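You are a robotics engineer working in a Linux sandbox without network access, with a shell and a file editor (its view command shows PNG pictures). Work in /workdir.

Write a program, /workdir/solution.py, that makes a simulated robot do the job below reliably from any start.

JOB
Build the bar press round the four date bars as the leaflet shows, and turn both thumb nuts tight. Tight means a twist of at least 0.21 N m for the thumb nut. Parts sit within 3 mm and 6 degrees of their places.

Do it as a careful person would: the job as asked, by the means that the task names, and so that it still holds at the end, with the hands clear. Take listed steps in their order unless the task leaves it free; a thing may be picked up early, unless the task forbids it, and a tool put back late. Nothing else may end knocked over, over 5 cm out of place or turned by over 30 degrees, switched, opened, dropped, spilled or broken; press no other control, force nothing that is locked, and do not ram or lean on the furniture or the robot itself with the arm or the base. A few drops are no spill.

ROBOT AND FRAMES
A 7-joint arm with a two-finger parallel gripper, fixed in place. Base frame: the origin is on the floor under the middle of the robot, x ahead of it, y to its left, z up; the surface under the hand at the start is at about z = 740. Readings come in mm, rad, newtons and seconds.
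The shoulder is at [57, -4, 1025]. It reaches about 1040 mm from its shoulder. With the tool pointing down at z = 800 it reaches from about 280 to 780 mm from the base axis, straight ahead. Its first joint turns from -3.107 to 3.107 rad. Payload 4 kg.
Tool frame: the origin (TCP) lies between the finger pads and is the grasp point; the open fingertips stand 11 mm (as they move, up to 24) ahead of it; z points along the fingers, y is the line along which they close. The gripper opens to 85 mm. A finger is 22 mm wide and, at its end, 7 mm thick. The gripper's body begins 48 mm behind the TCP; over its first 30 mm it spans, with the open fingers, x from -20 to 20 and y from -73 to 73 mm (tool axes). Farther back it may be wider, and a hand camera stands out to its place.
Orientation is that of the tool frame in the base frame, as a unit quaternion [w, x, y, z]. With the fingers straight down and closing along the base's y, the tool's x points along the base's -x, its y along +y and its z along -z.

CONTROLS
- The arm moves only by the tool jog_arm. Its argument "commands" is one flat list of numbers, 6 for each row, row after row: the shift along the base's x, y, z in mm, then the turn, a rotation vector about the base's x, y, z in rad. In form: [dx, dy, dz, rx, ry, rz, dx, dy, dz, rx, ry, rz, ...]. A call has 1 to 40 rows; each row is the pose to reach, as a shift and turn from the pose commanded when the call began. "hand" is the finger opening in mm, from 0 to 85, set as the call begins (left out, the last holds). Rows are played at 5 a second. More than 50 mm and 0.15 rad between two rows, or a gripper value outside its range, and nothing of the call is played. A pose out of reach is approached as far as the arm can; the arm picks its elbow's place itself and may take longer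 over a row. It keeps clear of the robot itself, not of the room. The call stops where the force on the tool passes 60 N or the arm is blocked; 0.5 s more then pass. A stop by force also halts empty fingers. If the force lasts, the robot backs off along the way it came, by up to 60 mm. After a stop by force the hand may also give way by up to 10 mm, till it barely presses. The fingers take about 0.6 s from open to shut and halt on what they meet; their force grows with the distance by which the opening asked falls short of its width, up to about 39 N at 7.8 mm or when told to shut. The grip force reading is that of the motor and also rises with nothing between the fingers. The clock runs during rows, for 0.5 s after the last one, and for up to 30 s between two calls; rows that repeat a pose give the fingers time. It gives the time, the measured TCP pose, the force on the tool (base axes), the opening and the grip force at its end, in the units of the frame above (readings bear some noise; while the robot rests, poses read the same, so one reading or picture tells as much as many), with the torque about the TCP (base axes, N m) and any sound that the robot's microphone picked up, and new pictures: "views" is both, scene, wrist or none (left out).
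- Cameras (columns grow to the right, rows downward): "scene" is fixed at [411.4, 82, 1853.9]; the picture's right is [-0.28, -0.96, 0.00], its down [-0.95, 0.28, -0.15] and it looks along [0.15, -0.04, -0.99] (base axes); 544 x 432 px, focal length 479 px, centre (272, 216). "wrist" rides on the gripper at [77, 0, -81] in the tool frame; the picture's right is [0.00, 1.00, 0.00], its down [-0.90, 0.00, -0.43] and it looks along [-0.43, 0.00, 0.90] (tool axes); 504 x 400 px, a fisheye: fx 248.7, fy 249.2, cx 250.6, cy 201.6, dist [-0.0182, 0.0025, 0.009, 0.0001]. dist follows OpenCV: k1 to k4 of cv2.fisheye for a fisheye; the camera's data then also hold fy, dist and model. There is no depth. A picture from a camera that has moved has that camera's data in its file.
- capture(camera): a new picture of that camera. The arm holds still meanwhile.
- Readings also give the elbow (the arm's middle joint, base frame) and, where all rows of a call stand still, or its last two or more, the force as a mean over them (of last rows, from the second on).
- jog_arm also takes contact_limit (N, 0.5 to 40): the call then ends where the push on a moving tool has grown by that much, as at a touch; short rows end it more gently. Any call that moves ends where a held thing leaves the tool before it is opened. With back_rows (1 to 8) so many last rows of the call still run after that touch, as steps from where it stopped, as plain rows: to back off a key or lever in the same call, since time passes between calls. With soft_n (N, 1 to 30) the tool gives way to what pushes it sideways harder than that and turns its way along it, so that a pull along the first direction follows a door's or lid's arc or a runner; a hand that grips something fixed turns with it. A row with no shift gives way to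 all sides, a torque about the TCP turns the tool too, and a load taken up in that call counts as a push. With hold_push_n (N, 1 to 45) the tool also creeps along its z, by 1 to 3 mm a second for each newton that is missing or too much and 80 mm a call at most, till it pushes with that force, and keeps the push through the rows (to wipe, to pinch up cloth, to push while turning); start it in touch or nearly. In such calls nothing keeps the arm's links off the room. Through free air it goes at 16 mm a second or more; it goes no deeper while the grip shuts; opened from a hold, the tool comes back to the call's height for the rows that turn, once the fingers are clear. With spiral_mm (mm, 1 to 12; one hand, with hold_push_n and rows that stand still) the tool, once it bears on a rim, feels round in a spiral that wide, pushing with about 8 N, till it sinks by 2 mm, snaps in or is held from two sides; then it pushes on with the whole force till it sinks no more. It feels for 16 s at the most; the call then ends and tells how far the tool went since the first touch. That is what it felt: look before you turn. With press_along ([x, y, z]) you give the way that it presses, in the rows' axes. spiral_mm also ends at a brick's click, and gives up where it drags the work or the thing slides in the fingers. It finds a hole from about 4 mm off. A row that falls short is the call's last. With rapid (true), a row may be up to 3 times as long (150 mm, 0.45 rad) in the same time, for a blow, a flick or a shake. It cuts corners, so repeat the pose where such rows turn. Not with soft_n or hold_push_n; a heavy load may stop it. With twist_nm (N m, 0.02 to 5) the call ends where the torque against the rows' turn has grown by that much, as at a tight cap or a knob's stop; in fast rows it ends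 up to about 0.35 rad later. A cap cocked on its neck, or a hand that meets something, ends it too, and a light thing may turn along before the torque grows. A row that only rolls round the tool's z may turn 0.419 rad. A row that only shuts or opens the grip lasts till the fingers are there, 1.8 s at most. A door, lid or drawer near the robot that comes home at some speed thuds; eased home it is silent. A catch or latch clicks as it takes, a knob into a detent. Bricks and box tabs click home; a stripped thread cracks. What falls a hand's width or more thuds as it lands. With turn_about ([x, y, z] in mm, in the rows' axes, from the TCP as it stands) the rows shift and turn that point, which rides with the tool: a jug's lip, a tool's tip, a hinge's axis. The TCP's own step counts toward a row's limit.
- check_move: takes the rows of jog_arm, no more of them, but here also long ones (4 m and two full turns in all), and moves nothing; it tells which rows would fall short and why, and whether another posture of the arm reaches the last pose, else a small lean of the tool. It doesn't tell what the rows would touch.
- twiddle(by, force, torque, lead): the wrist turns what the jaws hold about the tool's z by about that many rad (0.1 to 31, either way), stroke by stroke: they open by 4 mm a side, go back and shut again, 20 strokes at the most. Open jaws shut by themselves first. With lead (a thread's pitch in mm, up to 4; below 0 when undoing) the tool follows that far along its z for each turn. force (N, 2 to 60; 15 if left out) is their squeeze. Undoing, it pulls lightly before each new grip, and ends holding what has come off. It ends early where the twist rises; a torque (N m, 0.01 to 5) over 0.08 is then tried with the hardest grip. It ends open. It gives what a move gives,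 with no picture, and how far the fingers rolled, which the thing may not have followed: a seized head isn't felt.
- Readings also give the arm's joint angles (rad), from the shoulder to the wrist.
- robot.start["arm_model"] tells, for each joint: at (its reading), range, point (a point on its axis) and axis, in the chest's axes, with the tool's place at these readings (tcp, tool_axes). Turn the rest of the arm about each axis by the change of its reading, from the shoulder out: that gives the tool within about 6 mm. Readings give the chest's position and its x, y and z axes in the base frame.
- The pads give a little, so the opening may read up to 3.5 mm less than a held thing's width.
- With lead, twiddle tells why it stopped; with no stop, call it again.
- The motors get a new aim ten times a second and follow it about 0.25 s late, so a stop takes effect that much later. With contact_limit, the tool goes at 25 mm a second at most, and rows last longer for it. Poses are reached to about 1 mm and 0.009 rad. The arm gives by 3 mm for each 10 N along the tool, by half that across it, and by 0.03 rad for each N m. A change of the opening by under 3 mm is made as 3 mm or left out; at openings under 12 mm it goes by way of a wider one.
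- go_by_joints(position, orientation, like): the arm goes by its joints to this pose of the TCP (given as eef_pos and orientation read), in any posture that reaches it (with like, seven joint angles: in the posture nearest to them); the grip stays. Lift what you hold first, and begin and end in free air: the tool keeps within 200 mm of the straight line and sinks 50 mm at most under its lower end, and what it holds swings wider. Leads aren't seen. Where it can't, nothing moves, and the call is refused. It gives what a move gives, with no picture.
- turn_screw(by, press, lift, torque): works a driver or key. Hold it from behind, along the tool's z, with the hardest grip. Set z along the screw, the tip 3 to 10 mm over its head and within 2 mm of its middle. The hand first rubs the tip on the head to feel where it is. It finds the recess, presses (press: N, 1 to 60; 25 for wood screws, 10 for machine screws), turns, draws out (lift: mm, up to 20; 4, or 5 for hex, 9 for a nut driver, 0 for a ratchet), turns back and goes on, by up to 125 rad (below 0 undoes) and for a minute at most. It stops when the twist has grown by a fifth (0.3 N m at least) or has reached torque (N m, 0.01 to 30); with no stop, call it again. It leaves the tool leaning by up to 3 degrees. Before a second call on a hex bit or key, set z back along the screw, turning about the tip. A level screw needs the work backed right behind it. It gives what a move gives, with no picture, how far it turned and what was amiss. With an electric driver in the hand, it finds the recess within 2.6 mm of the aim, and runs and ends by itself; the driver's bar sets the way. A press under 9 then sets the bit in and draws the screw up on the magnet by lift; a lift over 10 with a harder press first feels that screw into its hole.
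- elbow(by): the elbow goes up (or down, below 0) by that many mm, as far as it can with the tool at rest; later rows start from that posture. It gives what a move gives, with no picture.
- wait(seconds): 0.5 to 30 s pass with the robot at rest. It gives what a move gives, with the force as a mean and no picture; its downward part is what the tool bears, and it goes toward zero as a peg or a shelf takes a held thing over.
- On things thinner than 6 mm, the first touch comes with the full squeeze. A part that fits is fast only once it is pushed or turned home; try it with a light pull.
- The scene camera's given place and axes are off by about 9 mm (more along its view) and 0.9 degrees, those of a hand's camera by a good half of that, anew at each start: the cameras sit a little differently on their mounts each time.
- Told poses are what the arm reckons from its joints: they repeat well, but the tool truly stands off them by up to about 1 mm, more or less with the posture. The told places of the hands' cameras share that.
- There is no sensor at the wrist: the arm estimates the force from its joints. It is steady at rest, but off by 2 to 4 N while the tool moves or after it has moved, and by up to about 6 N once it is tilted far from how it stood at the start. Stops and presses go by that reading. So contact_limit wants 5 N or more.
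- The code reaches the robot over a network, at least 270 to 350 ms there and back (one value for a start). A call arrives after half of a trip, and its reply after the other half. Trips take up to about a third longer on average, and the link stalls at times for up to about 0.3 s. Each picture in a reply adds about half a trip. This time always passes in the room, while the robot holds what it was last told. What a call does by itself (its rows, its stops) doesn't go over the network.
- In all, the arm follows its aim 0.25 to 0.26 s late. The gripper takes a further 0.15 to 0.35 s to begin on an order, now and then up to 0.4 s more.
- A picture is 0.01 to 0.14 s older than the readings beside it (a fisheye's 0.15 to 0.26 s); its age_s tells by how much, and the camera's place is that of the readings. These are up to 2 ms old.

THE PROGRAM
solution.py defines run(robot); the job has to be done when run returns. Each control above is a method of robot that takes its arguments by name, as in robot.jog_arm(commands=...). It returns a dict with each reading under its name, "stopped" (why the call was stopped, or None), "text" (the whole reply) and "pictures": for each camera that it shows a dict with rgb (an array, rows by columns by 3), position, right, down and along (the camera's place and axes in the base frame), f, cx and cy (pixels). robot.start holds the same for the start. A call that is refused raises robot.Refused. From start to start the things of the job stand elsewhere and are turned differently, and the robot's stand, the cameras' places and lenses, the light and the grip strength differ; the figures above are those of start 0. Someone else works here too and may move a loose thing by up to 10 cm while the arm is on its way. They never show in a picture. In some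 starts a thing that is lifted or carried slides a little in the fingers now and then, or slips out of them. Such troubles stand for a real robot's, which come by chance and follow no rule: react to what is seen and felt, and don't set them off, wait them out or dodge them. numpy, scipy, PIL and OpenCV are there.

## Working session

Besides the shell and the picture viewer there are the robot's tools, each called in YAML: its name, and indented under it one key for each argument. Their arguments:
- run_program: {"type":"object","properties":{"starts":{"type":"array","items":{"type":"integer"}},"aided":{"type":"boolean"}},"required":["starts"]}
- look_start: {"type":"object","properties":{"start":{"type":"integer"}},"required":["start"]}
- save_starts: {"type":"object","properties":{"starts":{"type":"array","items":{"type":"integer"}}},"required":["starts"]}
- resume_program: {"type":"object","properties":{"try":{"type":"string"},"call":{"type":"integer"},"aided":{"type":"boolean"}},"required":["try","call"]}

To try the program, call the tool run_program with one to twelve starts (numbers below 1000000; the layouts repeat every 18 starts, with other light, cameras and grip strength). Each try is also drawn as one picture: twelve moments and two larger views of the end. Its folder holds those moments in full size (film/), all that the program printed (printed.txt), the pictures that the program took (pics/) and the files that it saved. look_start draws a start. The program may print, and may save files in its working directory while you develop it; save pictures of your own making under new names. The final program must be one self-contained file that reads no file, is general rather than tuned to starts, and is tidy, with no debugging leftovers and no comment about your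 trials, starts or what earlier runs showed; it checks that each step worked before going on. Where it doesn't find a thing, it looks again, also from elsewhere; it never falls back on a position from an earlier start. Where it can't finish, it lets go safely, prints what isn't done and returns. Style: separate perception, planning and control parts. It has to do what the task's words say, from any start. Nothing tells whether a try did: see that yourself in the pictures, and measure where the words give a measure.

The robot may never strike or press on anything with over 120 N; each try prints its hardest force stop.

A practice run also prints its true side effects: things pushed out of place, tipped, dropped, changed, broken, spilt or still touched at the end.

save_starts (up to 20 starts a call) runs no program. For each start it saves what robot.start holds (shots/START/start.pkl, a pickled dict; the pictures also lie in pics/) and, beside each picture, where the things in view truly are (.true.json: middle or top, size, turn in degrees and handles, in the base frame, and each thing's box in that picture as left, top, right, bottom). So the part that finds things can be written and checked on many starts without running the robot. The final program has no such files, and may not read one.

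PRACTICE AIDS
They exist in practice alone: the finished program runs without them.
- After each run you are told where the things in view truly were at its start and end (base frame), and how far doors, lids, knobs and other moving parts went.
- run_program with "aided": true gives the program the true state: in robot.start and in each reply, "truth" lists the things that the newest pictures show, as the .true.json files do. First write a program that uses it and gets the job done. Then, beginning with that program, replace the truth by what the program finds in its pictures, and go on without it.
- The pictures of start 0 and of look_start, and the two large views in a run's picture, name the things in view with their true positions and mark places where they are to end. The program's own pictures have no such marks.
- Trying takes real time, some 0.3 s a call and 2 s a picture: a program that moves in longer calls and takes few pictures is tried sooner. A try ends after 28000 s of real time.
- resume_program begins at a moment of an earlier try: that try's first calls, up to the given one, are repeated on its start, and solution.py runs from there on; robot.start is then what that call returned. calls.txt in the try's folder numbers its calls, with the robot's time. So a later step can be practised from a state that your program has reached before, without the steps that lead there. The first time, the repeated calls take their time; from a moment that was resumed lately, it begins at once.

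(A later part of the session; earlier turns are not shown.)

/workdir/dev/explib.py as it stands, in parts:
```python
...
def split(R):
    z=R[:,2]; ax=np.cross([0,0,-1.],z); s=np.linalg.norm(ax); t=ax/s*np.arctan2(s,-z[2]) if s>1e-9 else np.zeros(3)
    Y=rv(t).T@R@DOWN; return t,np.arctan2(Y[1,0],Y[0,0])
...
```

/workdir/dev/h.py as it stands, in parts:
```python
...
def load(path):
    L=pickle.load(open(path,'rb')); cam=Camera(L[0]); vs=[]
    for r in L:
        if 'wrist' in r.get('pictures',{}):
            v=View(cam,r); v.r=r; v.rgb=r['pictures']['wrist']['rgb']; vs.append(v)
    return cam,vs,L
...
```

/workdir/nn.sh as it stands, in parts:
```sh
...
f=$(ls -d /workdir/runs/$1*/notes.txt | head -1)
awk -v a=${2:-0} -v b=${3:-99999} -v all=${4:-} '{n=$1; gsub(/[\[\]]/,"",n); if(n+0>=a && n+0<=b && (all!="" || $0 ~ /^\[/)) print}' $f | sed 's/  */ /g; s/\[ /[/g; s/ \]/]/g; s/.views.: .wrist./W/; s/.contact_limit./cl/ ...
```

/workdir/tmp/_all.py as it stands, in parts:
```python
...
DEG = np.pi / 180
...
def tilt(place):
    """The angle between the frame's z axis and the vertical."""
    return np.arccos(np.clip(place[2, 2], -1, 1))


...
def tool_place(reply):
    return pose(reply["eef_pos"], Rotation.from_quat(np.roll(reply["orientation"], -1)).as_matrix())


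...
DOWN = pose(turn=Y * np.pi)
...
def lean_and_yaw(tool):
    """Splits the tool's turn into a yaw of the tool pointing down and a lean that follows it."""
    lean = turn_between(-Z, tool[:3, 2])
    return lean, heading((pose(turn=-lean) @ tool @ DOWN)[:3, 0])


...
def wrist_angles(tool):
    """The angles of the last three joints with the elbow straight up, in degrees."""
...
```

run_program:
  starts: [72,73,75,77,79,80,82,83,84,86,87,89]
  aided: true

```text
start 72: the program ran to its end; ended at 2279 s after 536 calls; force stops 0; side effects: none; picture: runs/023_start72/film.png
truly, at the start (base frame, mm): press base middle [671.0, 44.0, 791.0], turned 167.0 degrees; grooved wall middle [741.0, 320.0, 762.0], turned -90.0 degrees; grooved wall middle [788.0, 320.0, 762.0], turned 90.0 degrees; parting plate middle [658.0, 408.0, 764.0], turned -90.0 degrees; parting plate middle [658.0, 364.0, 764.0], turned -90.0 degrees; parting plate middle [658.0, 320.0, 764.0], turned -90.0 degrees; parting plate middle [658.0, 276.0, 764.0], turned -90.0 degrees; parting plate middle [658.0, 232.0, 764.0], turned -90.0 degrees; date bar middle [548.0, 443.0, 758.0], turned -55.0 degrees; pressing block middle [537.0, -181.0, 765.0], turned -86.0 degrees; date bar middle [545.0, 348.0, 758.0], turned -90.0 degrees; pressing block middle [541.0, -239.0, 765.0], turned -86.0 degrees; date bar middle [545.0, 292.0, 758.0], turned -90.0 degrees; pressing block middle [491.0, -286.0, 765.0], turned -87.0 degrees; date bar middle [545.0, 236.0, 758.0], turned -90.0 degrees; pressing block middle [578.0, -401.0, 763.0], turned 109.0 degrees
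truly, at the end (base frame, mm): press base middle [656.0, 45.0, 791.0], turned 168.0 degrees; grooved wall middle [666.0, 93.0, 765.0], turned 168.0 degrees; grooved wall middle [647.0, -2.0, 765.0], turned -12.0 degrees; parting plate middle [691.0, 38.0, 767.0], turned -12.0 degrees; parting plate middle [622.0, 53.0, 767.0], turned -11.0 degrees; parting plate middle [657.0, 45.0, 767.0], turned -12.0 degrees; parting plate middle [587.0, 52.0, 782.0], turned 167.0 degrees; parting plate middle [633.0, 136.0, 742.0], turned 77.0 degrees; date bar middle [548.0, 443.0, 758.0], turned -55.0 degrees; pressing block middle [537.0, -181.0, 765.0], turned -86.0 degrees; date bar middle [545.0, 348.0, 758.0], turned -90.0 degrees; pressing block middle [541.0, -239.0, 765.0], turned -86.0 degrees; date bar middle [545.0, 292.0, 758.0], turned -90.0 degrees; pressing block middle [491.0, -286.0, 765.0], turned -87.0 degrees; date bar middle [545.0, 236.0, 758.0], turned -90.0 degrees; pressing block middle [578.0, -401.0, 763.0], turned 109.0 degrees
dropped on purpose; looking again
dropped on purpose; looking again
dropped on purpose; looking again
there is no way to take the plate; looking again
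there is no way to take the plate; looking again
there is no way to take the plate; looking again
the arm didn't get there: None; looking again
the arm didn't get there: None; looking again
there is no way to take the plate; looking again
there is no way to take the plate; looking again
there is no way to take the plate; looking again
there is no way to take the plate; looking again
there is no way to take the plate; looking again
there is no way to take the plate; looking again
there is no way to take the plate; looking again
there is no way to take the plate; looking again
there is no way to take the plate; looking again
there is no way to take the plate; looking again
there is no way to take the plate; looking again
there is no way to take the plate; looking again
there is no way to take the plate; looking again
there is no way to take the plate; looking again
there is no way to take the plate; looking again
the plate isn't where it was; looking again
there is no way to take the plate; looking again
there is no way to take the plate; looking again
Not finished: too many attempts have failed. The nuts aren't known to be tight. Not built in: plate, bar, bar, bar, bar, block, block, block, block, beam, spacer, spacer, nut, nut.
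calls 537 pics 393 robot s 2278.5 real 3147 cpu 815

start 73: the program ran to its end; ended at 828 s after 269 calls; force stops 0; side effects: none; picture: runs/023_start73/film.png
truly, at the start (base frame, mm): press base middle [672.0, 34.0, 791.0], turned -22.0 degrees; grooved wall middle [741.0, 370.0, 762.0], turned -90.0 degrees; grooved wall middle [788.0, 370.0, 762.0], turned 90.0 degrees; parting plate middle [658.0, 458.0, 764.0], turned -90.0 degrees; parting plate middle [658.0, 414.0, 764.0], turned -90.0 degrees; parting plate middle [658.0, 370.0, 764.0], turned -90.0 degrees; parting plate middle [658.0, 326.0, 764.0], turned -90.0 degrees; parting plate middle [658.0, 282.0, 764.0], turned -90.0 degrees; date bar middle [531.0, 518.0, 755.0], turned 122.0 degrees; pressing block middle [548.0, -133.0, 765.0], turned -90.0 degrees; date bar middle [545.0, 398.0, 758.0], turned -90.0 degrees; pressing block middle [548.0, -191.0, 765.0], turned -90.0 degrees; date bar middle [562.0, 308.0, 758.0], turned 156.0 degrees; pressing block middle [548.0, -249.0, 765.0], turned -90.0 degrees; date bar middle [706.0, 505.0, 755.0], turned -81.0 degrees; pressing block middle [510.0, -331.0, 765.0], turned 52.0 degrees
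truly, at the end (base frame, mm): press base middle [661.0, 36.0, 791.0], turned -20.0 degrees; grooved wall middle [678.0, 81.0, 765.0], turned 160.0 degrees; grooved wall middle [645.0, -10.0, 765.0], turned -20.0 degrees; parting plate middle [596.0, 60.0, 767.0], turned -20.0 degrees; parting plate middle [695.0, 24.0, 767.0], turned -20.0 degrees; parting plate middle [662.0, 35.0, 767.0], turned -20.0 degrees; parting plate middle [628.0, 48.0, 767.0], turned -20.0 degrees; parting plate middle [577.0, -27.0, 756.0], turned -90.0 degrees; date bar middle [531.0, 518.0, 755.0], turned 122.0 degrees; pressing block middle [548.0, -133.0, 765.0], turned -90.0 degrees; date bar middle [545.0, 398.0, 758.0], turned -90.0 degrees; pressing block middle [548.0, -191.0, 765.0], turned -90.0 degrees; date bar middle [562.0, 308.0, 758.0], turned 156.0 degrees; pressing block middle [548.0, -249.0, 765.0], turned -90.0 degrees; date bar middle [706.0, 506.0, 755.0], turned -81.0 degrees; pressing block middle [510.0, -331.0, 765.0], turned 52.0 degrees
dropped on purpose; looking again
the arm didn't get there: None; looking again
the arm didn't get there: None; looking again
the arm didn't get there: None; looking again
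the arm didn't get there: None; looking again
the arm didn't get there: None; looking again
the arm didn't get there: None; looking again
the arm didn't get there: None; looking again
the arm didn't get there: None; looking again
the arm didn't get there: None; looking again
the arm didn't get there: None; looking again
the arm didn't get there: None; looking again
the arm didn't get there: None; looking again
the arm didn't get there: None; looking again
the arm didn't get there: None; looking again
the arm didn't get there: None; looking again
Not finished: too many attempts have failed. The nuts aren't known to be tight. Not built in: plate, bar, bar, bar, bar, block, block, block, block, beam, spacer, spacer, nut, nut.
calls 270 pics 172 robot s 828.0 real 1155 cpu 79

start 75: the program ran to its end; ended at 1080 s after 303 calls; force stops 0; side effects: none; picture: runs/023_start75/film.png
truly, at the start (base frame, mm): press base middle [471.0, 87.0, 791.0], turned -54.0 degrees; grooved wall middle [598.0, 350.0, 762.0], turned -94.0 degrees; grooved wall middle [638.0, 370.0, 762.0], turned 90.0 degrees; parting plate middle [508.0, 458.0, 764.0], turned -90.0 degrees; parting plate middle [508.0, 414.0, 764.0], turned -90.0 degrees; parting plate middle [508.0, 370.0, 764.0], turned -90.0 degrees; parting plate middle [508.0, 326.0, 764.0], turned -90.0 degrees; parting plate middle [508.0, 282.0, 764.0], turned -90.0 degrees; date bar middle [406.0, 436.0, 758.0], turned 97.0 degrees; pressing block middle [394.0, -164.0, 765.0], turned -86.0 degrees; date bar middle [437.0, 517.0, 750.0], turned 89.0 degrees; pressing block middle [361.0, -230.0, 765.0], turned 108.0 degrees; date bar middle [395.0, 342.0, 758.0], turned -90.0 degrees;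 pressing block middle [402.0, -280.0, 765.0], turned -86.0 degrees; date bar middle [395.0, 286.0, 758.0], turned -90.0 degrees; pressing block middle [406.0, -338.0, 765.0], turned -86.0 degrees
truly, at the end (base frame, mm): press base middle [471.0, 87.0, 791.0], turned -54.0 degrees; grooved wall middle [510.0, 116.0, 765.0], turned 126.0 degrees; grooved wall middle [432.0, 59.0, 765.0], turned -54.0 degrees; parting plate middle [450.0, 116.0, 767.0], turned -54.0 degrees; parting plate middle [304.0, 401.0, 742.0], turned -180.0 degrees; parting plate middle [471.0, 88.0, 767.0], turned -54.0 degrees; parting plate middle [497.0, 208.0, 747.0], turned -125.0 degrees; parting plate middle [492.0, 60.0, 767.0], turned -54.0 degrees; date bar middle [406.0, 436.0, 758.0], turned 97.0 degrees; pressing block middle [394.0, -164.0, 765.0], turned -86.0 degrees; date bar middle [437.0, 517.0, 750.0], turned 89.0 degrees; pressing block middle [361.0, -230.0, 765.0], turned 108.0 degrees; date bar middle [395.0, 342.0, 758.0], turned -90.0 degrees; pressing block middle [402.0, -280.0, 765.0], turned -86.0 degrees; date bar middle [395.0, 286.0, 758.0], turned -90.0 degrees; pressing block middle [406.0, -338.0, 765.0], turned -86.0 degrees
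dropped on purpose; looking again
dropped on purpose; looking again
dropped on purpose; looking again
the arm didn't get there: stopped in row 6: the held thing left the tool; the commanded pose is now the measured one; looking again
the plate has left the hand; looking again
there is no way to take the plate; looking again
there is no way to take the plate; looking again
there is no way to take the plate; looking again
there is no way to take the plate; looking again
there is no way to take the plate; looking again
the arm didn't get there: None; looking again
the arm didn't get there: None; looking again
the arm didn't get there: None; looking again
the arm didn't get there: None; looking again
the arm didn't get there: None; looking again
the arm didn't get there: None; looking again
the arm didn't get there: None; looking again
the arm didn't get there: None; looking again
the arm didn't get there: None; looking again
the arm didn't get there: None; looking again
the arm didn't get there: None; looking again
the arm didn't get there: None; looking again
Not finished: too many attempts have failed. The nuts aren't known to be tight. Not built in: plate, plate, bar, bar, bar, bar, block, block, block, block, beam, spacer, spacer, nut, nut.
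calls 304 pics 194 robot s 1079.8 real 1693 cpu 312

start 77: the program ran to its end; ended at 483 s after 149 calls; force stops 0; side effects: none; picture: runs/023_start77/film.png
truly, at the start (base frame, mm): press base middle [574.0, 21.0, 791.0], turned 172.0 degrees; grooved wall middle [691.0, 320.0, 762.0], turned -90.0 degrees; grooved wall middle [735.0, 280.0, 762.0], turned -92.0 degrees; parting plate middle [608.0, 408.0, 764.0], turned -90.0 degrees; parting plate middle [608.0, 364.0, 764.0], turned -90.0 degrees; parting plate middle [608.0, 320.0, 764.0], turned -90.0 degrees; parting plate middle [608.0, 276.0, 764.0], turned -90.0 degrees; parting plate middle [608.0, 232.0, 764.0], turned -90.0 degrees; date bar middle [495.0, 404.0, 758.0], turned -90.0 degrees; pressing block middle [503.0, -187.0, 765.0], turned -91.0 degrees; date bar middle [495.0, 348.0, 758.0], turned -90.0 degrees; pressing block middle [484.0, -248.0, 765.0], turned 70.0 degrees; date bar middle [475.0, 302.0, 758.0], turned 87.0 degrees; pressing block middle [501.0, -303.0, 765.0], turned -91.0 degrees; date bar middle [495.0, 236.0, 758.0], turned -90.0 degrees; pressing block middle [538.0, -380.0, 765.0], turned -34.0 degrees
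truly, at the end (base frame, mm): press base middle [574.0, 21.0, 791.0], turned 172.0 degrees; grooved wall middle [581.0, 69.0, 765.0], turned 172.0 degrees; grooved wall middle [567.0, -27.0, 765.0], turned -8.0 degrees; parting plate middle [608.0, 408.0, 764.0], turned -90.0 degrees; parting plate middle [602.0, 243.0, 760.0], turned -14.0 degrees; parting plate middle [601.0, 145.0, 742.0], turned 27.0 degrees; parting plate middle [608.0, 276.0, 764.0], turned -90.0 degrees; parting plate middle [404.0, 319.0, 742.0], turned 0.0 degrees; date bar middle [495.0, 404.0, 758.0], turned -90.0 degrees; pressing block middle [503.0, -187.0, 765.0], turned -91.0 degrees; date bar middle [495.0, 348.0, 758.0], turned -90.0 degrees; pressing block middle [484.0, -248.0, 765.0], turned 70.0 degrees; date bar middle [475.0, 302.0, 758.0], turned 87.0 degrees; pressing block middle [501.0, -303.0, 765.0], turned -91.0 degrees; date bar middle [495.0, 236.0, 758.0], turned -90.0 degrees; pressing block middle [538.0, -380.0, 765.0], turned -34.0 degrees
dropped on purpose; looking again
dropped on purpose; looking again
dropped on purpose; looking again
the arm didn't get there: None; looking again
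the arm didn't get there: None; looking again
the arm didn't get there: None; looking again
the arm didn't get there: None; looking again
the arm didn't get there: None; looking again
the arm didn't get there: None; looking again
the arm didn't get there: None; looking again
the arm didn't get there: None; looking again
the arm didn't get there: None; looking again
the arm didn't get there: None; looking again
the arm didn't get there: None; looking again
the arm didn't get there: None; looking again
Not finished: too many attempts have failed. The nuts aren't known to be tight. Not built in: plate, plate, plate, plate, plate, bar, bar, bar, bar, block, block, block, block, beam, spacer, spacer, nut, nut.
calls 150 pics 89 robot s 482.6 real 778 cpu 104

start 79: the program ran to its end; ended at 515 s after 181 calls; force stops 0; side effects: none; picture: runs/023_start79/film.png
truly, at the start (base frame, mm): press base middle [509.0, 77.0, 791.0], turned -101.0 degrees; grooved wall middle [637.0, 367.0, 762.0], turned -91.0 degrees; grooved wall middle [684.0, 367.0, 762.0], turned 89.0 degrees; parting plate middle [555.0, 456.0, 764.0], turned -91.0 degrees; parting plate middle [555.0, 412.0, 764.0], turned -91.0 degrees; parting plate middle [554.0, 368.0, 764.0], turned -91.0 degrees; parting plate middle [554.0, 324.0, 764.0], turned -91.0 degrees; parting plate middle [553.0, 280.0, 764.0], turned -91.0 degrees; date bar middle [502.0, 508.0, 754.0], turned 89.0 degrees; pressing block middle [389.0, -142.0, 764.0], turned 85.0 degrees; date bar middle [627.0, 501.0, 756.0], turned 76.0 degrees; pressing block middle [453.0, -235.0, 765.0], turned 168.0 degrees; date bar middle [441.0, 342.0, 758.0], turned -91.0 degrees; pressing block middle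 [389.0, -332.0, 764.0], turned 111.0 degrees; date bar middle [440.0, 286.0, 758.0], turned -91.0 degrees; pressing block middle [483.0, -330.0, 765.0], turned -42.0 degrees
truly, at the end (base frame, mm): press base middle [509.0, 77.0, 791.0], turned -101.0 degrees; grooved wall middle [461.0, 86.0, 765.0], turned -101.0 degrees; grooved wall middle [556.0, 68.0, 765.0], turned 79.0 degrees; parting plate middle [496.0, 8.0, 767.0], turned -101.0 degrees; parting plate middle [515.0, 111.0, 767.0], turned -101.0 degrees; parting plate middle [502.0, 42.0, 767.0], turned -100.0 degrees; parting plate middle [508.0, 77.0, 767.0], turned -101.0 degrees; parting plate middle [354.0, 366.0, 742.0], turned -180.0 degrees; date bar middle [502.0, 508.0, 754.0], turned 89.0 degrees; pressing block middle [389.0, -142.0, 764.0], turned 85.0 degrees; date bar middle [627.0, 501.0, 756.0], turned 76.0 degrees; pressing block middle [453.0, -235.0, 765.0], turned 168.0 degrees; date bar middle [441.0, 342.0, 758.0], turned -91.0 degrees; pressing block middle [389.0, -332.0, 764.0], turned 111.0 degrees; date bar middle [440.0, 286.0, 758.0], turned -91.0 degrees; pressing block middle [483.0, -330.0, 765.0], turned -42.0 degrees
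dropped on purpose; looking again
the arm didn't get there: None; looking again
the arm didn't get there: None; looking again
the arm didn't get there: None; looking again
the arm didn't get there: None; looking again
the arm didn't get there: None; looking again
the arm didn't get there: None; looking again
the arm didn't get there: None; looking again
the arm didn't get there: None; looking again
the arm didn't get there: None; looking again
the arm didn't get there: None; looking again
the arm didn't get there: None; looking again
the arm didn't get there: None; looking again
the arm didn't get there: None; looking again
the arm didn't get there: None; looking again
the arm didn't get there: None; looking again
the arm didn't get there: None; looking again
Not finished: too many attempts have failed. The nuts aren't known to be tight. Not built in: plate, bar, bar, bar, bar, block, block, block, block, beam, spacer, spacer, nut, nut.
calls 182 pics 99 robot s 515.0 real 812 cpu 61

start 80: the program ran to its end; ended at 2501 s after 604 calls; force stops 0; side effects: none; picture: runs/023_start80/film.png
truly, at the start (base frame, mm): press base middle [659.0, -11.0, 791.0], turned -91.0 degrees; grooved wall middle [747.0, 236.0, 762.0], turned 91.0 degrees; grooved wall middle [788.0, 270.0, 762.0], turned 90.0 degrees; parting plate middle [658.0, 358.0, 764.0], turned -90.0 degrees; parting plate middle [658.0, 314.0, 764.0], turned -90.0 degrees; parting plate middle [658.0, 270.0, 764.0], turned -90.0 degrees; parting plate middle [658.0, 226.0, 764.0], turned -90.0 degrees; parting plate middle [658.0, 182.0, 764.0], turned -90.0 degrees; date bar middle [547.0, 410.0, 756.0], turned 127.0 degrees; pressing block middle [556.0, -244.0, 765.0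], turned -93.0 degrees; date bar middle [545.0, 298.0, 758.0], turned -90.0 degrees; pressing block middle [553.0, -302.0, 765.0], turned -93.0 degrees; date bar middle [545.0, 242.0, 758.0], turned -90.0 degrees; pressing block middle [606.0, -358.0, 765.0], turned 97.0 degrees; date bar middle [545.0, 186.0, 758.0], turned -90.0 degrees; pressing block middle [505.0, -437.0, 765.0], turned -24.0 degrees
truly, at the end (base frame, mm): press base middle [659.0, -11.0, 791.0], turned -91.0 degrees; grooved wall middle [611.0, -10.0, 765.0], turned -91.0 degrees; grooved wall middle [707.0, -11.0, 765.0], turned 89.0 degrees; parting plate middle [659.0, -46.0, 767.0], turned -91.0 degrees; parting plate middle [659.0, -11.0, 767.0], turned -91.0 degrees; parting plate middle [658.0, -81.0, 767.0], turned -90.0 degrees; parting plate middle [676.0, 130.0, 750.0], turned 90.0 degrees; parting plate middle [660.0, 132.0, 746.0], turned 90.0 degrees; date bar middle [547.0, 410.0, 756.0], turned 127.0 degrees; pressing block middle [556.0, -244.0, 765.0], turned -93.0 degrees; date bar middle [545.0, 298.0, 758.0], turned -90.0 degrees; pressing block middle [553.0, -302.0, 765.0], turned -93.0 degrees; date bar middle [545.0, 242.0, 758.0], turned -90.0 degrees; pressing block middle [606.0, -358.0, 765.0], turned 97.0 degrees; date bar middle [545.0, 186.0, 758.0], turned -90.0 degrees; pressing block middle [505.0, -437.0, 765.0], turned -24.0 degrees
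the wall isn't held as it should be (opening 0.0 mm); looking again
dropped on purpose; looking again
dropped on purpose; looking again
the plate isn't where it was; looking again
dropped on purpose; looking again
there is no way to take the plate; looking again
the plate isn't where it was; looking again
the plate isn't where it was; looking again
there is no way to take the plate; looking again
the plate isn't where it was; looking again
there is no way to take the plate; looking again
the fingers didn't get round the plate; looking again
the plate isn't where it was; looking again
there is no way to take the plate; looking again
the plate doesn't go in; looking again
there is no way to take the plate; looking again
there is no way to take the plate; looking again
there is no way to take the plate; looking again
there is no way to take the plate; looking again
there is no way to take the plate; looking again
there is no way to take the plate; looking again
there is no way to take the plate; looking again
there is no way to take the plate; looking again
there is no way to take the plate; looking again
there is no way to take the plate; looking again
there is no way to take the plate; looking again
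there is no way to take the plate; looking again
there is no way to take the plate; looking again
there is no way to take the plate; looking again
there is no way to take the plate; looking again
there is no way to take the plate; looking again
there is no way to take the plate; looking again
there is no way to take the plate; looking again
Not finished: too many attempts have failed. The nuts aren't known to be tight. Not built in: plate, bar, bar, bar, bar, block, block, block, block, beam, spacer, spacer, nut, nut.
calls 605 pics 470 robot s 2501.1 real 3445 cpu 957

start 82: the program ran to its end; ended at 2699 s after 817 calls; force stops 0; side effects: date bar broken; picture: runs/023_start82/film.png
truly, at the start (base frame, mm): press base middle [646.0, 128.0, 791.0], turned 3.0 degrees; grooved wall middle [741.0, 370.0, 762.0], turned -90.0 degrees; grooved wall middle [788.0, 370.0, 762.0], turned 90.0 degrees; parting plate middle [658.0, 458.0, 764.0], turned -90.0 degrees; parting plate middle [658.0, 414.0, 764.0], turned -90.0 degrees; parting plate middle [658.0, 370.0, 764.0], turned -90.0 degrees; parting plate middle [658.0, 326.0, 764.0], turned -90.0 degrees; parting plate middle [658.0, 282.0, 764.0], turned -90.0 degrees; date bar middle [545.0, 454.0, 758.0], turned -90.0 degrees; pressing block middle [548.0, -133.0, 765.0], turned -90.0 degrees; date bar middle [545.0, 398.0, 758.0], turned -90.0 degrees; pressing block middle [531.0, -225.0, 765.0], turned -2.0 degrees; date bar middle [529.0, 522.0, 753.0], turned -87.0 degrees; pressing block middle [540.0, -344.0, 765.0], turned 179.0 degrees; date bar middle [545.0, 286.0, 758.0], turned -90.0 degrees; pressing block middle [597.0, -322.0, 765.0], turned 18.0 degrees
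truly, at the end (base frame, mm): press base middle [640.0, 127.0, 791.0], turned 3.0 degrees; grooved wall middle [638.0, 175.0, 765.0], turned -177.0 degrees; grooved wall middle [643.0, 79.0, 765.0], turned 3.0 degrees; parting plate middle [710.0, 130.0, 767.0], turned 3.0 degrees; parting plate middle [571.0, 124.0, 767.0], turned 3.0 degrees; parting plate middle [676.0, 129.0, 767.0], turned 3.0 degrees; parting plate middle [641.0, 128.0, 767.0], turned 3.0 degrees; parting plate middle [606.0, 126.0, 767.0], turned 3.0 degrees; date bar middle [545.0, 457.0, 758.0], turned -90.0 degrees; pressing block middle [548.0, -133.0, 765.0], turned -90.0 degrees; date bar middle [657.0, 128.0, 761.0], turned 3.0 degrees; pressing block middle [531.0, -225.0, 765.0], turned -2.0 degrees; date bar middle [587.0, 124.0, 761.0], turned -177.0 degrees; pressing block middle [540.0, -344.0, 765.0], turned 179.0 degrees; date bar middle [624.0, 127.0, 761.0], turned 3.0 degrees; pressing block middle [597.0, -322.0, 765.0], turned 18.0 degrees
dropped on purpose; looking again
the bar isn't held as it should be (opening 28.9 mm); looking again
the bar isn't held as it should be (opening 28.3 mm); looking again
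the bar was moved; looking again
the bar isn't held as it should be (opening 27.9 mm); looking again
the bar isn't held as it should be (opening 28.3 mm); looking again
the bar isn't held as it should be (opening 28.3 mm); looking again
the bar was moved; looking again
the bar isn't held as it should be (opening 27.9 mm); looking again
the bar isn't held as it should be (opening 27.9 mm); looking again
the bar was moved; looking again
the bar was moved; looking again
the bar isn't held as it should be (opening 28.3 mm); looking again
the bar was moved; looking again
the bar isn't held as it should be (opening 28.3 mm); looking again
the bar was moved; looking again
the bar isn't held as it should be (opening 27.9 mm); looking again
the bar isn't held as it should be (opening 28.3 mm); looking again
the bar isn't held as it should be (opening 28.3 mm); looking again
the bar isn't held as it should be (opening 28.3 mm); looking again
the bar isn't held as it should be (opening 28.3 mm); looking again
the bar isn't held as it should be (opening 27.9 mm); looking again
Not finished: too many attempts have failed. The nuts aren't known to be tight. Not built in: bar, block, block, block, block, beam, spacer, spacer, nut, nut.
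calls 818 pics 376 robot s 2698.4 real 3183 cpu 648

start 83: the program ran to its end; ended at 1039 s after 310 calls; force stops 0; side effects: none; picture: runs/023_start83/film.png
truly, at the start (base frame, mm): press base middle [563.0, 161.0, 791.0], turned -27.0 degrees; grooved wall middle [691.0, 420.0, 762.0], turned -90.0 degrees; grooved wall middle [738.0, 420.0, 762.0], turned 90.0 degrees; parting plate middle [608.0, 508.0, 764.0], turned -90.0 degrees; parting plate middle [608.0, 464.0, 764.0], turned -90.0 degrees; parting plate middle [608.0, 420.0, 764.0], turned -90.0 degrees; parting plate middle [608.0, 376.0, 764.0], turned -90.0 degrees; parting plate middle [608.0, 332.0, 764.0], turned -90.0 degrees; date bar middle [526.0, 542.0, 758.0], turned 12.0 degrees; pressing block middle [442.0, -98.0, 765.0], turned -69.0 degrees; date bar middle [495.0, 448.0, 758.0], turned -90.0 degrees; pressing block middle [501.0, -149.0, 765.0], turned -84.0 degrees; date bar middle [495.0, 392.0, 758.0], turned -90.0 degrees; pressing block middle [462.0, -223.0, 765.0], turned -69.0 degrees; date bar middle [495.0, 336.0, 758.0], turned -90.0 degrees; pressing block middle [484.0, -299.0, 765.0], turned 93.0 degrees
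truly, at the end (base frame, mm): press base middle [563.0, 161.0, 791.0], turned -27.0 degrees; grooved wall middle [585.0, 205.0, 765.0], turned 153.0 degrees; grooved wall middle [542.0, 118.0, 765.0], turned -27.0 degrees; parting plate middle [595.0, 145.0, 767.0], turned -26.0 degrees; parting plate middle [532.0, 177.0, 767.0], turned -26.0 degrees; parting plate middle [564.0, 161.0, 767.0], turned -26.0 degrees; parting plate middle [626.0, 130.0, 767.0], turned 154.0 degrees; parting plate middle [501.0, 193.0, 767.0], turned -26.0 degrees; date bar middle [526.0, 542.0, 758.0], turned 12.0 degrees; pressing block middle [442.0, -98.0, 765.0], turned -69.0 degrees; date bar middle [495.0, 448.0, 758.0], turned -90.0 degrees; pressing block middle [501.0, -149.0, 765.0], turned -84.0 degrees; date bar middle [495.0, 392.0, 758.0], turned -90.0 degrees; pressing block middle [462.0, -223.0, 765.0], turned -69.0 degrees; date bar middle [495.0, 336.0, 758.0], turned -90.0 degrees; pressing block middle [484.0, -299.0, 765.0], turned 93.0 degrees
dropped on purpose; looking again
dropped on purpose; looking again
dropped on purpose; looking again
the arm didn't get there: None; looking again
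the arm didn't get there: None; looking again
the arm didn't get there: None; looking again
the plate isn't where it was; looking again
Not finished: stop on purpose. The nuts aren't known to be tight. Not built in: bar, bar, bar, bar, block, block, block, block, beam, spacer, spacer, nut, nut.
calls 311 pics 168 robot s 1038.4 real 1580 cpu 202

start 84: the program ran to its end; ended at 1253 s after 323 calls; force stops 0; side effects: none; picture: runs/023_start84/film.png
truly, at the start (base frame, mm): press base middle [524.0, 113.0, 791.0], turned 161.0 degrees; grooved wall middle [641.0, 420.0, 762.0], turned -90.0 degrees; grooved wall middle [688.0, 420.0, 762.0], turned 90.0 degrees; parting plate middle [558.0, 508.0, 764.0], turned -90.0 degrees; parting plate middle [558.0, 464.0, 764.0], turned -90.0 degrees; parting plate middle [558.0, 420.0, 764.0], turned -90.0 degrees; parting plate middle [558.0, 376.0, 764.0], turned -90.0 degrees; parting plate middle [558.0, 332.0, 764.0], turned -90.0 degrees; date bar middle [445.0, 504.0, 758.0], turned -90.0 degrees; pressing block middle [433.0, -100.0, 765.0], turned -78.0 degrees; date bar middle [445.0, 448.0, 758.0], turned -90.0 degrees; pressing block middle [445.0, -156.0, 765.0], turned -78.0 degrees; date bar middle [631.0, 564.0, 754.0], turned 97.0 degrees; pressing block middle [457.0, -213.0, 765.0], turned -78.0 degrees; date bar middle [440.0, 391.0, 758.0], turned -109.0 degrees; pressing block middle [497.0, -290.0, 765.0], turned 24.0 degrees
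truly, at the end (base frame, mm): press base middle [524.0, 113.0, 791.0], turned 161.0 degrees; grooved wall middle [539.0, 159.0, 765.0], turned 161.0 degrees; grooved wall middle [509.0, 68.0, 765.0], turned -19.0 degrees; parting plate middle [458.0, 137.0, 767.0], turned 161.0 degrees; parting plate middle [557.0, 102.0, 767.0], turned -19.0 degrees; parting plate middle [491.0, 125.0, 767.0], turned -19.0 degrees; parting plate middle [525.0, 114.0, 767.0], turned -19.0 degrees; parting plate middle [355.0, 365.0, 742.0], turned 180.0 degrees; date bar middle [445.0, 505.0, 758.0], turned -90.0 degrees; pressing block middle [433.0, -100.0, 765.0], turned -78.0 degrees; date bar middle [445.0, 449.0, 758.0], turned -90.0 degrees; pressing block middle [445.0, -156.0, 765.0], turned -78.0 degrees; date bar middle [631.0, 565.0, 754.0], turned 96.0 degrees; pressing block middle [457.0, -213.0, 765.0], turned -78.0 degrees; date bar middle [440.0, 392.0, 758.0], turned -109.0 degrees; pressing block middle [497.0, -290.0, 765.0], turned 24.0 degrees
the wall isn't held as it should be (opening 0.0 mm); looking again
the wall was moved; looking again
the fingers didn't get round the wall; looking again
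the fingers didn't get round the wall; looking again
the fingers didn't get round the wall; looking again
the fingers didn't get round the wall; looking again
the fingers didn't get round the wall; looking again
dropped on purpose; looking again
the plate isn't held as it should be (opening 0.0 mm); looking again
the arm didn't get there: None; looking again
the arm didn't get there: None; looking again
the arm didn't get there: None; looking again
the arm didn't get there: None; looking again
the arm didn't get there: None; looking again
the arm didn't get there: None; looking again
the arm didn't get there: None; looking again
the arm didn't get there: None; looking again
the arm didn't get there: None; looking again
the arm didn't get there: None; looking again
the arm didn't get there: None; looking again
the arm didn't get there: None; looking again
the arm didn't get there: None; looking again
the arm didn't get there: None; looking again
the arm didn't get there: None; looking again
Not finished: too many attempts have failed. The nuts aren't known to be tight. Not built in: plate, bar, bar, bar, bar, block, block, block, block, beam, spacer, spacer, nut, nut.
calls 324 pics 204 robot s 1252.9 real 2050 cpu 458

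start 86: the program ran to its end; ended at 1242 s after 353 calls; force stops 0; side effects: none; picture: runs/023_start86/film.png
truly, at the start (base frame, mm): press base middle [639.0, 89.0, 791.0], turned 165.0 degrees; grooved wall middle [691.0, 420.0, 762.0], turned -90.0 degrees; grooved wall middle [738.0, 420.0, 762.0], turned 90.0 degrees; parting plate middle [608.0, 508.0, 764.0], turned -90.0 degrees; parting plate middle [608.0, 464.0, 764.0], turned -90.0 degrees; parting plate middle [608.0, 420.0, 764.0], turned -90.0 degrees; parting plate middle [608.0, 376.0, 764.0], turned -90.0 degrees; parting plate middle [608.0, 332.0, 764.0], turned -90.0 degrees; date bar middle [495.0, 504.0, 758.0], turned -90.0 degrees; pressing block middle [507.0, -100.0, 765.0], turned -92.0 degrees; date bar middle [495.0, 448.0, 758.0], turned -90.0 degrees; pressing block middle [505.0, -158.0, 765.0], turned -92.0 degrees; date bar middle [495.0, 392.0, 758.0], turned -90.0 degrees; pressing block middle [536.0, -224.0, 765.0], turned 94.0 degrees; date bar middle [495.0, 336.0, 758.0], turned -90.0 degrees; pressing block middle [500.0, -301.0, 765.0], turned 74.0 degrees
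truly, at the end (base frame, mm): press base middle [639.0, 89.0, 791.0], turned 165.0 degrees; grooved wall middle [652.0, 136.0, 765.0], turned 165.0 degrees; grooved wall middle [627.0, 43.0, 765.0], turned -15.0 degrees; parting plate middle [673.0, 81.0, 767.0], turned -15.0 degrees; parting plate middle [572.0, 108.0, 767.0], turned 165.0 degrees; parting plate middle [639.0, 90.0, 767.0], turned -15.0 degrees; parting plate middle [605.0, 98.0, 767.0], turned 165.0 degrees; parting plate middle [707.0, 70.0, 767.0], turned 165.0 degrees; date bar middle [495.0, 504.0, 758.0], turned -90.0 degrees; pressing block middle [507.0, -100.0, 765.0], turned -92.0 degrees; date bar middle [495.0, 448.0, 758.0], turned -90.0 degrees; date bar middle [495.0, 392.0, 758.0], turned -90.0 degrees; date bar middle [495.0, 336.0, 758.0], turned -90.0 degrees; press bridge middle [657.0, -165.0, 755.0], turned -92.0 degrees; spacer collar middle [616.0, -77.0, 754.0], turned 143.0 degrees; thumb nut middle [602.0, -304.0, 756.0], turned -137.0 degrees
dropped on purpose; looking again
dropped on purpose; looking again
dropped on purpose; looking again
there is no way to take the plate; looking again
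the arm didn't get there: None; looking again
there is no way to take the plate; looking again
there is no way to take the plate; looking again
the arm didn't get there: None; looking again
Not finished: stop on purpose. The nuts aren't known to be tight. Not built in: bar, bar, bar, bar, block, block, block, block, beam, spacer, spacer, nut, nut.
calls 354 pics 196 robot s 1241.9 real 1856 cpu 275

start 87: the program ran to its end; ended at 664 s after 210 calls; force stops 0; side effects: none; picture: runs/023_start87/film.png
truly, at the start (base frame, mm): press base middle [540.0, -62.0, 791.0], turned 111.0 degrees; grooved wall middle [641.0, 220.0, 762.0], turned -90.0 degrees; grooved wall middle [688.0, 220.0, 762.0], turned 90.0 degrees; parting plate middle [558.0, 308.0, 764.0], turned -90.0 degrees; parting plate middle [558.0, 264.0, 764.0], turned -90.0 degrees; parting plate middle [558.0, 220.0, 764.0], turned -90.0 degrees; parting plate middle [558.0, 176.0, 764.0], turned -90.0 degrees; parting plate middle [558.0, 132.0, 764.0], turned -90.0 degrees; date bar middle [620.0, 367.0, 754.0], turned -68.0 degrees; pressing block middle [418.0, -530.0, 761.0], turned 62.0 degrees; date bar middle [427.0, 276.0, 758.0], turned 169.0 degrees; pressing block middle [409.0, -332.0, 765.0], turned -121.0 degrees; date bar middle [445.0, 192.0, 758.0], turned -90.0 degrees; pressing block middle [417.0, -407.0, 765.0], turned -90.0 degrees; date bar middle [445.0, 136.0, 758.0], turned -90.0 degrees; pressing block middle [449.0, -465.0, 765.0], turned -90.0 degrees
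truly, at the end (base frame, mm): press base middle [540.0, -62.0, 791.0], turned 111.0 degrees; grooved wall middle [586.0, -45.0, 765.0], turned 111.0 degrees; grooved wall middle [495.0, -79.0, 765.0], turned -69.0 degrees; parting plate middle [516.0, 4.0, 767.0], turned -70.0 degrees; parting plate middle [554.0, -95.0, 767.0], turned -70.0 degrees; parting plate middle [529.0, -30.0, 767.0], turned -70.0 degrees; parting plate middle [541.0, -62.0, 767.0], turned -70.0 degrees; parting plate middle [374.0, 229.0, 742.0], turned 179.0 degrees; date bar middle [620.0, 367.0, 754.0], turned -68.0 degrees; pressing block middle [418.0, -530.0, 761.0], turned 62.0 degrees; date bar middle [427.0, 276.0, 758.0], turned 169.0 degrees; pressing block middle [409.0, -332.0, 765.0], turned -121.0 degrees; date bar middle [445.0, 192.0, 758.0], turned -90.0 degrees; pressing block middle [417.0, -407.0, 765.0], turned -90.0 degrees; date bar middle [445.0, 136.0, 758.0], turned -90.0 degrees; pressing block middle [449.0, -465.0, 765.0], turned -90.0 degrees
dropped on purpose; looking again
the arm didn't get there: None; looking again
the arm didn't get there: None; looking again
the arm didn't get there: None; looking again
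the arm didn't get there: None; looking again
the arm didn't get there: None; looking again
the arm didn't get there: None; looking again
the arm didn't get there: None; looking again
the arm didn't get there: None; looking again
the arm didn't get there: None; looking again
the arm didn't get there: None; looking again
the arm didn't get there: None; looking again
the arm didn't get there: None; looking again
the arm didn't get there: None; looking again
the arm didn't get there: None; looking again
the arm didn't get there: None; looking again
the arm didn't get there: None; looking again
Not finished: too many attempts have failed. The nuts aren't known to be tight. Not built in: plate, bar, bar, bar, bar, block, block, block, block, beam, spacer, spacer, nut, nut.
calls 211 pics 113 robot s 664.0 real 1161 cpu 135

start 89: the program ran to its end; ended at 1013 s after 327 calls; force stops 0; side effects: none; picture: runs/023_start89/film.png
truly, at the start (base frame, mm): press base middle [585.0, 67.0, 791.0], turned 46.0 degrees; grooved wall middle [691.0, 370.0, 762.0], turned -90.0 degrees; grooved wall middle [738.0, 370.0, 762.0], turned 90.0 degrees; parting plate middle [608.0, 458.0, 764.0], turned -90.0 degrees; parting plate middle [608.0, 414.0, 764.0], turned -90.0 degrees; parting plate middle [608.0, 370.0, 764.0], turned -90.0 degrees; parting plate middle [608.0, 326.0, 764.0], turned -90.0 degrees; parting plate middle [608.0, 282.0, 764.0], turned -90.0 degrees; date bar middle [495.0, 454.0, 758.0], turned -90.0 degrees; pressing block middle [498.0, -133.0, 765.0], turned -90.0 degrees; date bar middle [546.0, 509.0, 755.0], turned 75.0 degrees; pressing block middle [498.0, -191.0, 765.0], turned -90.0 degrees; date bar middle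 [489.0, 371.0, 758.0], turned -24.0 degrees; pressing block middle [498.0, -249.0, 765.0], turned -90.0 degrees; date bar middle [495.0, 286.0, 758.0], turned -90.0 degrees; pressing block middle [497.0, -342.0, 765.0], turned 159.0 degrees
truly, at the end (base frame, mm): press base middle [585.0, 67.0, 791.0], turned 46.0 degrees; grooved wall middle [550.0, 101.0, 765.0], turned -134.0 degrees; grooved wall middle [620.0, 34.0, 765.0], turned 46.0 degrees; parting plate middle [538.0, 16.0, 767.0], turned -134.0 degrees; parting plate middle [610.0, 93.0, 767.0], turned -134.0 degrees; parting plate middle [585.0, 68.0, 767.0], turned -134.0 degrees; parting plate middle [561.0, 42.0, 767.0], turned -134.0 degrees; parting plate middle [633.0, 119.0, 767.0], turned -134.0 degrees; date bar middle [549.0, 29.0, 761.0], turned -135.0 degrees; pressing block middle [498.0, -133.0, 765.0], turned -90.0 degrees; date bar middle [621.0, 106.0, 761.0], turned 45.0 degrees; pressing block middle [498.0, -191.0, 765.0], turned -90.0 degrees; date bar middle [598.0, 80.0, 761.0], turned -134.0 degrees; pressing block middle [498.0, -249.0, 765.0], turned -90.0 degrees; date bar middle [572.0, 55.0, 761.0], turned -134.0 degrees; pressing block middle [497.0, -342.0, 765.0], turned 159.0 degrees
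dropped on purpose; looking again
the arm didn't get there: None; looking again
the arm didn't get there: None; looking again
the arm didn't get there: None; looking again
the arm didn't get there: None; looking again
the arm didn't get there: None; looking again
the arm didn't get there: None; looking again
the arm didn't get there: None; looking again
Not finished: stop on purpose. The nuts aren't known to be tight. Not built in: block, block, block, block, beam, spacer, spacer, nut, nut.
calls 328 pics 151 robot s 1012.8 real 1619 cpu 181
```

```bash
cd /workdir; n=$(grep -m1 -n "didn't get there" runs/023_start79/notes.txt | cut -d: -f1); sed -n "$((n-30)),$((n+4))p" runs/023_start79/notes.txt | sed 's/  */ /g; s/\[ /[/g; s/ \]/]/g; s/.views.: .wrist./W/; s/.contact_limit./cl/' | cut -c1-170; cd dev; cat > jj.py <<'E'
import pickle,sys,glob,numpy as np
d=glob.glob(f'/workdir/runs/{sys.argv[1]}*')[0]; L=pickle.load(open(d+'/log.pkl','rb'))
for n in range(int(sys.argv[2]),int(sys.argv[3])+1):
    r=L[n]; print(n,r['eef_pos'],np.round(np.degrees(r['joint angles'])).astype(int).tolist(),'elbow',r['elbow'],' '.join(l for l in r['text'].split('\n') if not l.startswith(('time_s','eef','orient','force','finger_','joint','elbow','chest','truth','torque')))[:int(sys.argv[4]) if len(sys.argv)>4 else 0])
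E
```

```text
 149 jog 449s [4.26 -0.11 -29.65] {cl: 6} -> [529.8, 457.1, 784.9] l[-0.29 -7.91] y179.1 F[1.0, -1.6, -1.1] g22.2/0.1 q7 -1.122 
 150 jog 451s [0. 0. 0.] {'hand': 0.0} -> [529.8, 457.2, 785.0] l[-0.29 -7.91] y179.1 F[0.8, -1.6, -1.0] g3.9/36.8 q7 -1.122 
 151 jog 453s [0. 0. 20.] -> [530.1, 457.3, 805.3] l[-0.18 -7.91] y179.1 F[1.6, -1.8, -1.6] g3.9/37.3 q7 -1.108 
 152 jog 455s [0. 0. 87.72] -> [530.2, 456.7, 892.7] l[-0.29 -7.91] y179.1 F[-0.3, -1.7, -0.5] g3.9/37.1 q7 -1.061 
 153 jog 459s [-60.39 -444.39 0.37] {W} -> [469.9, 12.6, 893.1] l[-1.14 -7.61] y169.8 F[0.9, -1.4, -2.1] g3.9/36.6 q7 -0.546 
[153] held plate 495.3 8.3 872.0 y169.8 t0.4 s0.70 d [-0.31 -0.1 -0.05] [-0.06 -0.01 0.] | true d[0.25 -0.74 -0.01] y-100 t0
[153] press True moved [0.36 0.39 -0.33] base 508.4 76.8 790.6 y79.4 t0.1 s0.67
 154 jog 463s [0.61 -0.16 -65.99] {W, cl: 8} -> [470.3, 12.7, 827.2] l[-1.29 -7.94] y169.8 F[0.8, -0.9, -1.7] g3.9/36.9 q7 -0.665 
[154] held plate 495.8 8.3 806.3 y169.8 t0.2 s0.70 d [-0.31 -0.07 -0.09] [-0.03 -0.01 -0.02] | true d[-0.23 0.25 0.29] y-100 t0
[154] press True moved [-0.46 -0.35 -0.05] base 507.9 76.5 790.5 y79.4 t0.1 s0.67
 155 jog 465s [-0.25 -0.57 -9.22] {cl: 8} -> [470.2, 11.9, 817.7] l[-1.29 -7.94] y169.8 F[1.2, -0.8, -2.0] g3.9/36.9 q7 -0.679 
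 156 jog 468s [-0.15 0.23 -8.72] {cl: 8} -> [470.3, 12.2, 809.4] l[-1.43 -7.93] y169.3 F[0.6, -1.7, -0.7] g3.9/36.7 q7 -0.702 
 157 jog 469s [0. 0. 0.] {W} -> [470.4, 12.1, 809.6] l[-1.43 -7.93] y169.3 F[0.7, -1.8, -0.6] g3.9/36.6 q7 -0.702 
[157] held plate 495.8 7.4 788.7 y169.3 t0.2 s0.72 d [-0.31 -0.07 -0.09] [-0.04 -0.01 0.01] | true d[-0.17 -0.56 -0.31] y-101 t0
[157] height 22.7 [-0.43 0.14]
 158 jog 474s [0. 0. -26.67] {cl: 8} -> [470.2, 12.1, 787.9] l[-1.54 -7.81] y169.3 F[0.8, -0.6, -0.5] g3.9/37.0 q7 -0.733 TOUCH 
[158] height 0.9 [-0.15 0.31]
 159 jog 476s [0. 0. 0.] {'hand': 13.0} -> [470.3, 12.1, 787.9] l[-1.54 -7.81] y169.3 F[1.2, -0.6, -0.9] g12.9/0.0 q7 -0.733 
 160 jog 478s [0. 0. 91.94] -> [469.9, 12.4, 880.2] l[-1.43 -7.93] y169.3 F[1.4, -2.6, -1.1] g12.9/0.0 q7 -0.565 
 161 jog 479s [0. 0. 0.] {W} -> [469.9, 12.3, 879.8] l[-1.43 -7.93] y169.3 F[1.3, -2.6, -0.9] g12.9/0.1 q7 -0.565 
 162 jog 481s [-58.96 11.25 0.4] {W} -> [410.5, 23.2, 880.1] l[-1.43 -7.93] y169.3 F[1.2, -0.6, -0.2] g12.9/0.0 q7 -0.6 
[162] press True moved [0.31 0.17 -0.25] base 508.3 76.6 790.2 y79.4 t0.2 s0.67
[162] SEATED plate 495.8 7.7 765.7 y169.2 t0.2 s0.79 off [-0.03 0.08 -0.06] | true d[-0.16 -0.32 -1.31] y-101 t0
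[162] ===== plate
 163 jog 486s [-116.1 327.49 -1.59] {W, 'hand': 60} -> [294.5, 350.6, 878.7] l[0. 0.16] y-90.0 F[-0.1, -0.7, -1.7] g60.5/0.1 q7 0.016 
 164 jog 488s [119.9 -0.12 -0.19] {W, 'hand': 60} -> [414.8, 350.9, 878.7] l[-0.24 -0.08] y-90.1 F[0.5, -1.4, 0.3] g60.5/0.1 q7 0.251 
[164] settle plate 354.2 366.2 742.4 y89.7 t90.0 s0.74 | true d[0.2 0.24 0.4] y-180 t90
[164] plan cost 13.9 open 22 at [0. 0. 22.09] lean 0.0 tool lean 90.0 4 None 0.0s
 165 jog 495s [-89.59 10. 28.] {'hand': 22.0} -> [325.0, 360.9, 906.0] l[-0.62 -57.47] y155.3 F[1.5, -2.0, -0.9] g22.2/0.0 q7 -3.044 
 166 jog 496s [-51.06 5.73 16.73] {'hand': 22.0} -> [322.3, 361.4, 907.7] l[-0.28 -59.2] y152.1 F[0.0, -3.1, -1.1] g22.2/0.0 q7 -3.063 
[166] TROUBLE the arm didn't get there: None
 167 jog 498s [119.78 -206.86 37.94] {W, 'hand': 85} -> [326.9, 353.7, 909.0] l[-0.29 -56.97] y152.7 F[1.5, -2.2, -0.9] g85.0/0.0 q7 -3.025 
[167] TROUBLE the arm didn't get there: None
 168 jog 499s [54.46 -214.84 66.64] {W, 'hand': 85} -> [326.9, 353.7, 909.0] l[-0.29 -56.97] y152.7 F[1.3, -2.2, -1.0] g85.0/0.0 q7 -3.025 
[168] TROUBLE the arm didn't get there: None
```

```bash
cd /workdir/dev; cat > t54.py <<'E'
from h import *
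for run in ('023_start79','023_start83','023_start86','023_start89','023_start73','023_start87','023_start72'):
    L=pickle.load(open(f'/workdir/runs/{run}/log.pkl','rb')); last=None; k=0
    for n,r in enumerate(L):
        t=tool_place(r); l,y=lean_and_yaw(t)
        if tilt(t@DOWN)>50*DEG and (last is None or np.abs(np.subtract(r['joint angles'],last)).max()>0.3):
            last=r['joint angles']; k+=1
            if k<6: print(run[-2:],n,np.round(r['eef_pos']),(l[:2]/DEG).round(),round(y/DEG),'q',np.round(np.degrees(last)),'model',wrist_angles(t).round())
E
python3 t54.py
```

```text
79 165 [325. 361. 906.] [ -1. -57.] 155 q [ 105.   37.   22.  123.   71.   48. -174.] model [ -77.   60. -179.]
83 191 [379. 314. 906.] [ -0. -54.] 161 q [  71.   32.   -9.  129.   89.   57. -175.] model [ -88.   52. -175.]
83 222 [369. 390. 909.] [  0. -61.] 150 q [ 112.   46.   41.  118.   69.   36. -176.] model [-83.  62. 176.]
83 248 [324. 395. 925.] [  0. -90.] -86 q [ 96.  60.  -1. 114.  84.  92. -80.] model [-83.  91. -80.]
83 249 [324. 395. 745.] [  0. -90.] -87 q [ 96.  86.  -0.  98.  84.  90. -91.] model [-83.  90. -91.]
83 253 [374. 394. 928.] [ -1. -90.] -87 q [ 92.  59.   4. 114.  89.  87. -81.] model [-90.  90. -81.]
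86 150 [380. 314. 906.] [ -0. -54.] 161 q [  56.   36.  -29.  129.   91.   69. -175.] model [ -88.   53. -175.]
86 164 [324. 321. 924.] [ -1. -90.] -91 q [ 82.  63. -21. 126.  85. 109. -99.] model [-82.  89. -97.]
86 165 [325. 320. 742.] [ -1. -90.] -90 q [  91.   88.   -7.  110.   86.   96. -108.] model [ -82.   87. -107.]
86 169 [374. 319. 924.] [  0. -90.] -90 q [ 86.  60.  -4. 128.  92.  94. -98.] model [-91.  90. -98.]
86 278 [325. 320. 742.] [  0. -90.] -90 q [  93.   88.   -6.  110.   85.   94. -108.] model [ -82.   88. -108.]
89 167 [379. 315. 905.] [ -0. -54.] 161 q [  59.   35.  -25.  129.   90.   66. -175.] model [ -88.   53. -175.]
89 181 [323. 320. 923.] [ -0. -90.] -90 q [  83.   63.  -20.  127.   85.  108. -100.] model [-82.  89. -97.]
89 182 [324. 319. 742.] [  0. -90.] -90 q [  90.   89.   -9.  110.   87.   98. -109.] model [ -82.   87. -108.]
89 186 [374. 320. 923.] [  0. -90.] -90 q [ 84.  61.  -7. 128.  92.  96. -98.] model [-91.  90. -98.]
89 187 [409. 230. 919.] [ -0. -70.] -110 q [  50.   49.  -36.  145.  103.   97. -112.] model [-107.   72. -118.]
73 174 [423. 265. 907.] [  0. -57.] 156 q [111.  46.  63. 138. -46. -16. -45.] model [-104.   54.  169.]
73 175 [373. 272. 923.] [  0. -90.] 90 q [ 108.   65.   23.  137.  -89.  -68. -109.] model [-91.  90.  71.]
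73 176 [373. 271. 742.] [  0. -90.] 90 q [ 106.   93.   17.  118.  -97.  -67. -117.] model [-91.  90.  62.]
73 180 [423. 270. 923.] [  0. -90.] 90 q [ 103.   67.   31.  137.  -79.  -64. -113.] model [-101.   93.   72.]
73 181 [454. 213. 919.] [ -1. -72.] 108 q [  29.   62.  -53.  145.  -66. -118.  -64.] model [-117.   77.   98.]
87 171 [328. 339. 907.] [  1. -56.] 159 q [ 100.   34.   16.  128.   77.   48. -176.] model [ -80.   57. -178.]
87 185 [274. 346. 924.] [  0. -90.] -90 q [104.  59.  -2. 121.  75.  91. -91.] model [-75.  90. -91.]
87 186 [275. 345. 742.] [  1. -90.] -89 q [ 105.   87.   -1.  105.   76.   88. -102.] model [ -75.   87. -101.]
87 190 [323. 346. 926.] [  1. -90.] -89 q [100.  59.   3. 123.  82.  87. -93.] model [-83.  90. -93.]
87 191 [354. 239. 922.] [  0. -73.] -113 q [  62.   55.  -40.  145.   89.  105. -124.] model [ -93.   73. -125.]
72 143 [426. 264. 906.] [ -1. -57.] 156 q [112.  48.  65. 138. -42. -14. -50.] model [-103.   54.  170.]
72 144 [374. 271. 922.] [ -0. -90.] 90 q [ 108.   66.   25.  137.  -90.  -67. -109.] model [-91.  90.  71.]
72 145 [374. 270. 742.] [ -1. -90.] 90 q [ 107.   93.   17.  118.  -98.  -66. -116.] model [-90.  90.  62.]
72 149 [424. 270. 923.] [ -1. -90.] 89 q [ 103.   67.   32.  136.  -79.  -62. -113.] model [-100.   93.   73.]
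72 252 [426. 265. 907.] [  1. -57.] 156 q [  21.   67.  -79.  135.  107.  117. -175.] model [-105.   53.  169.]
```

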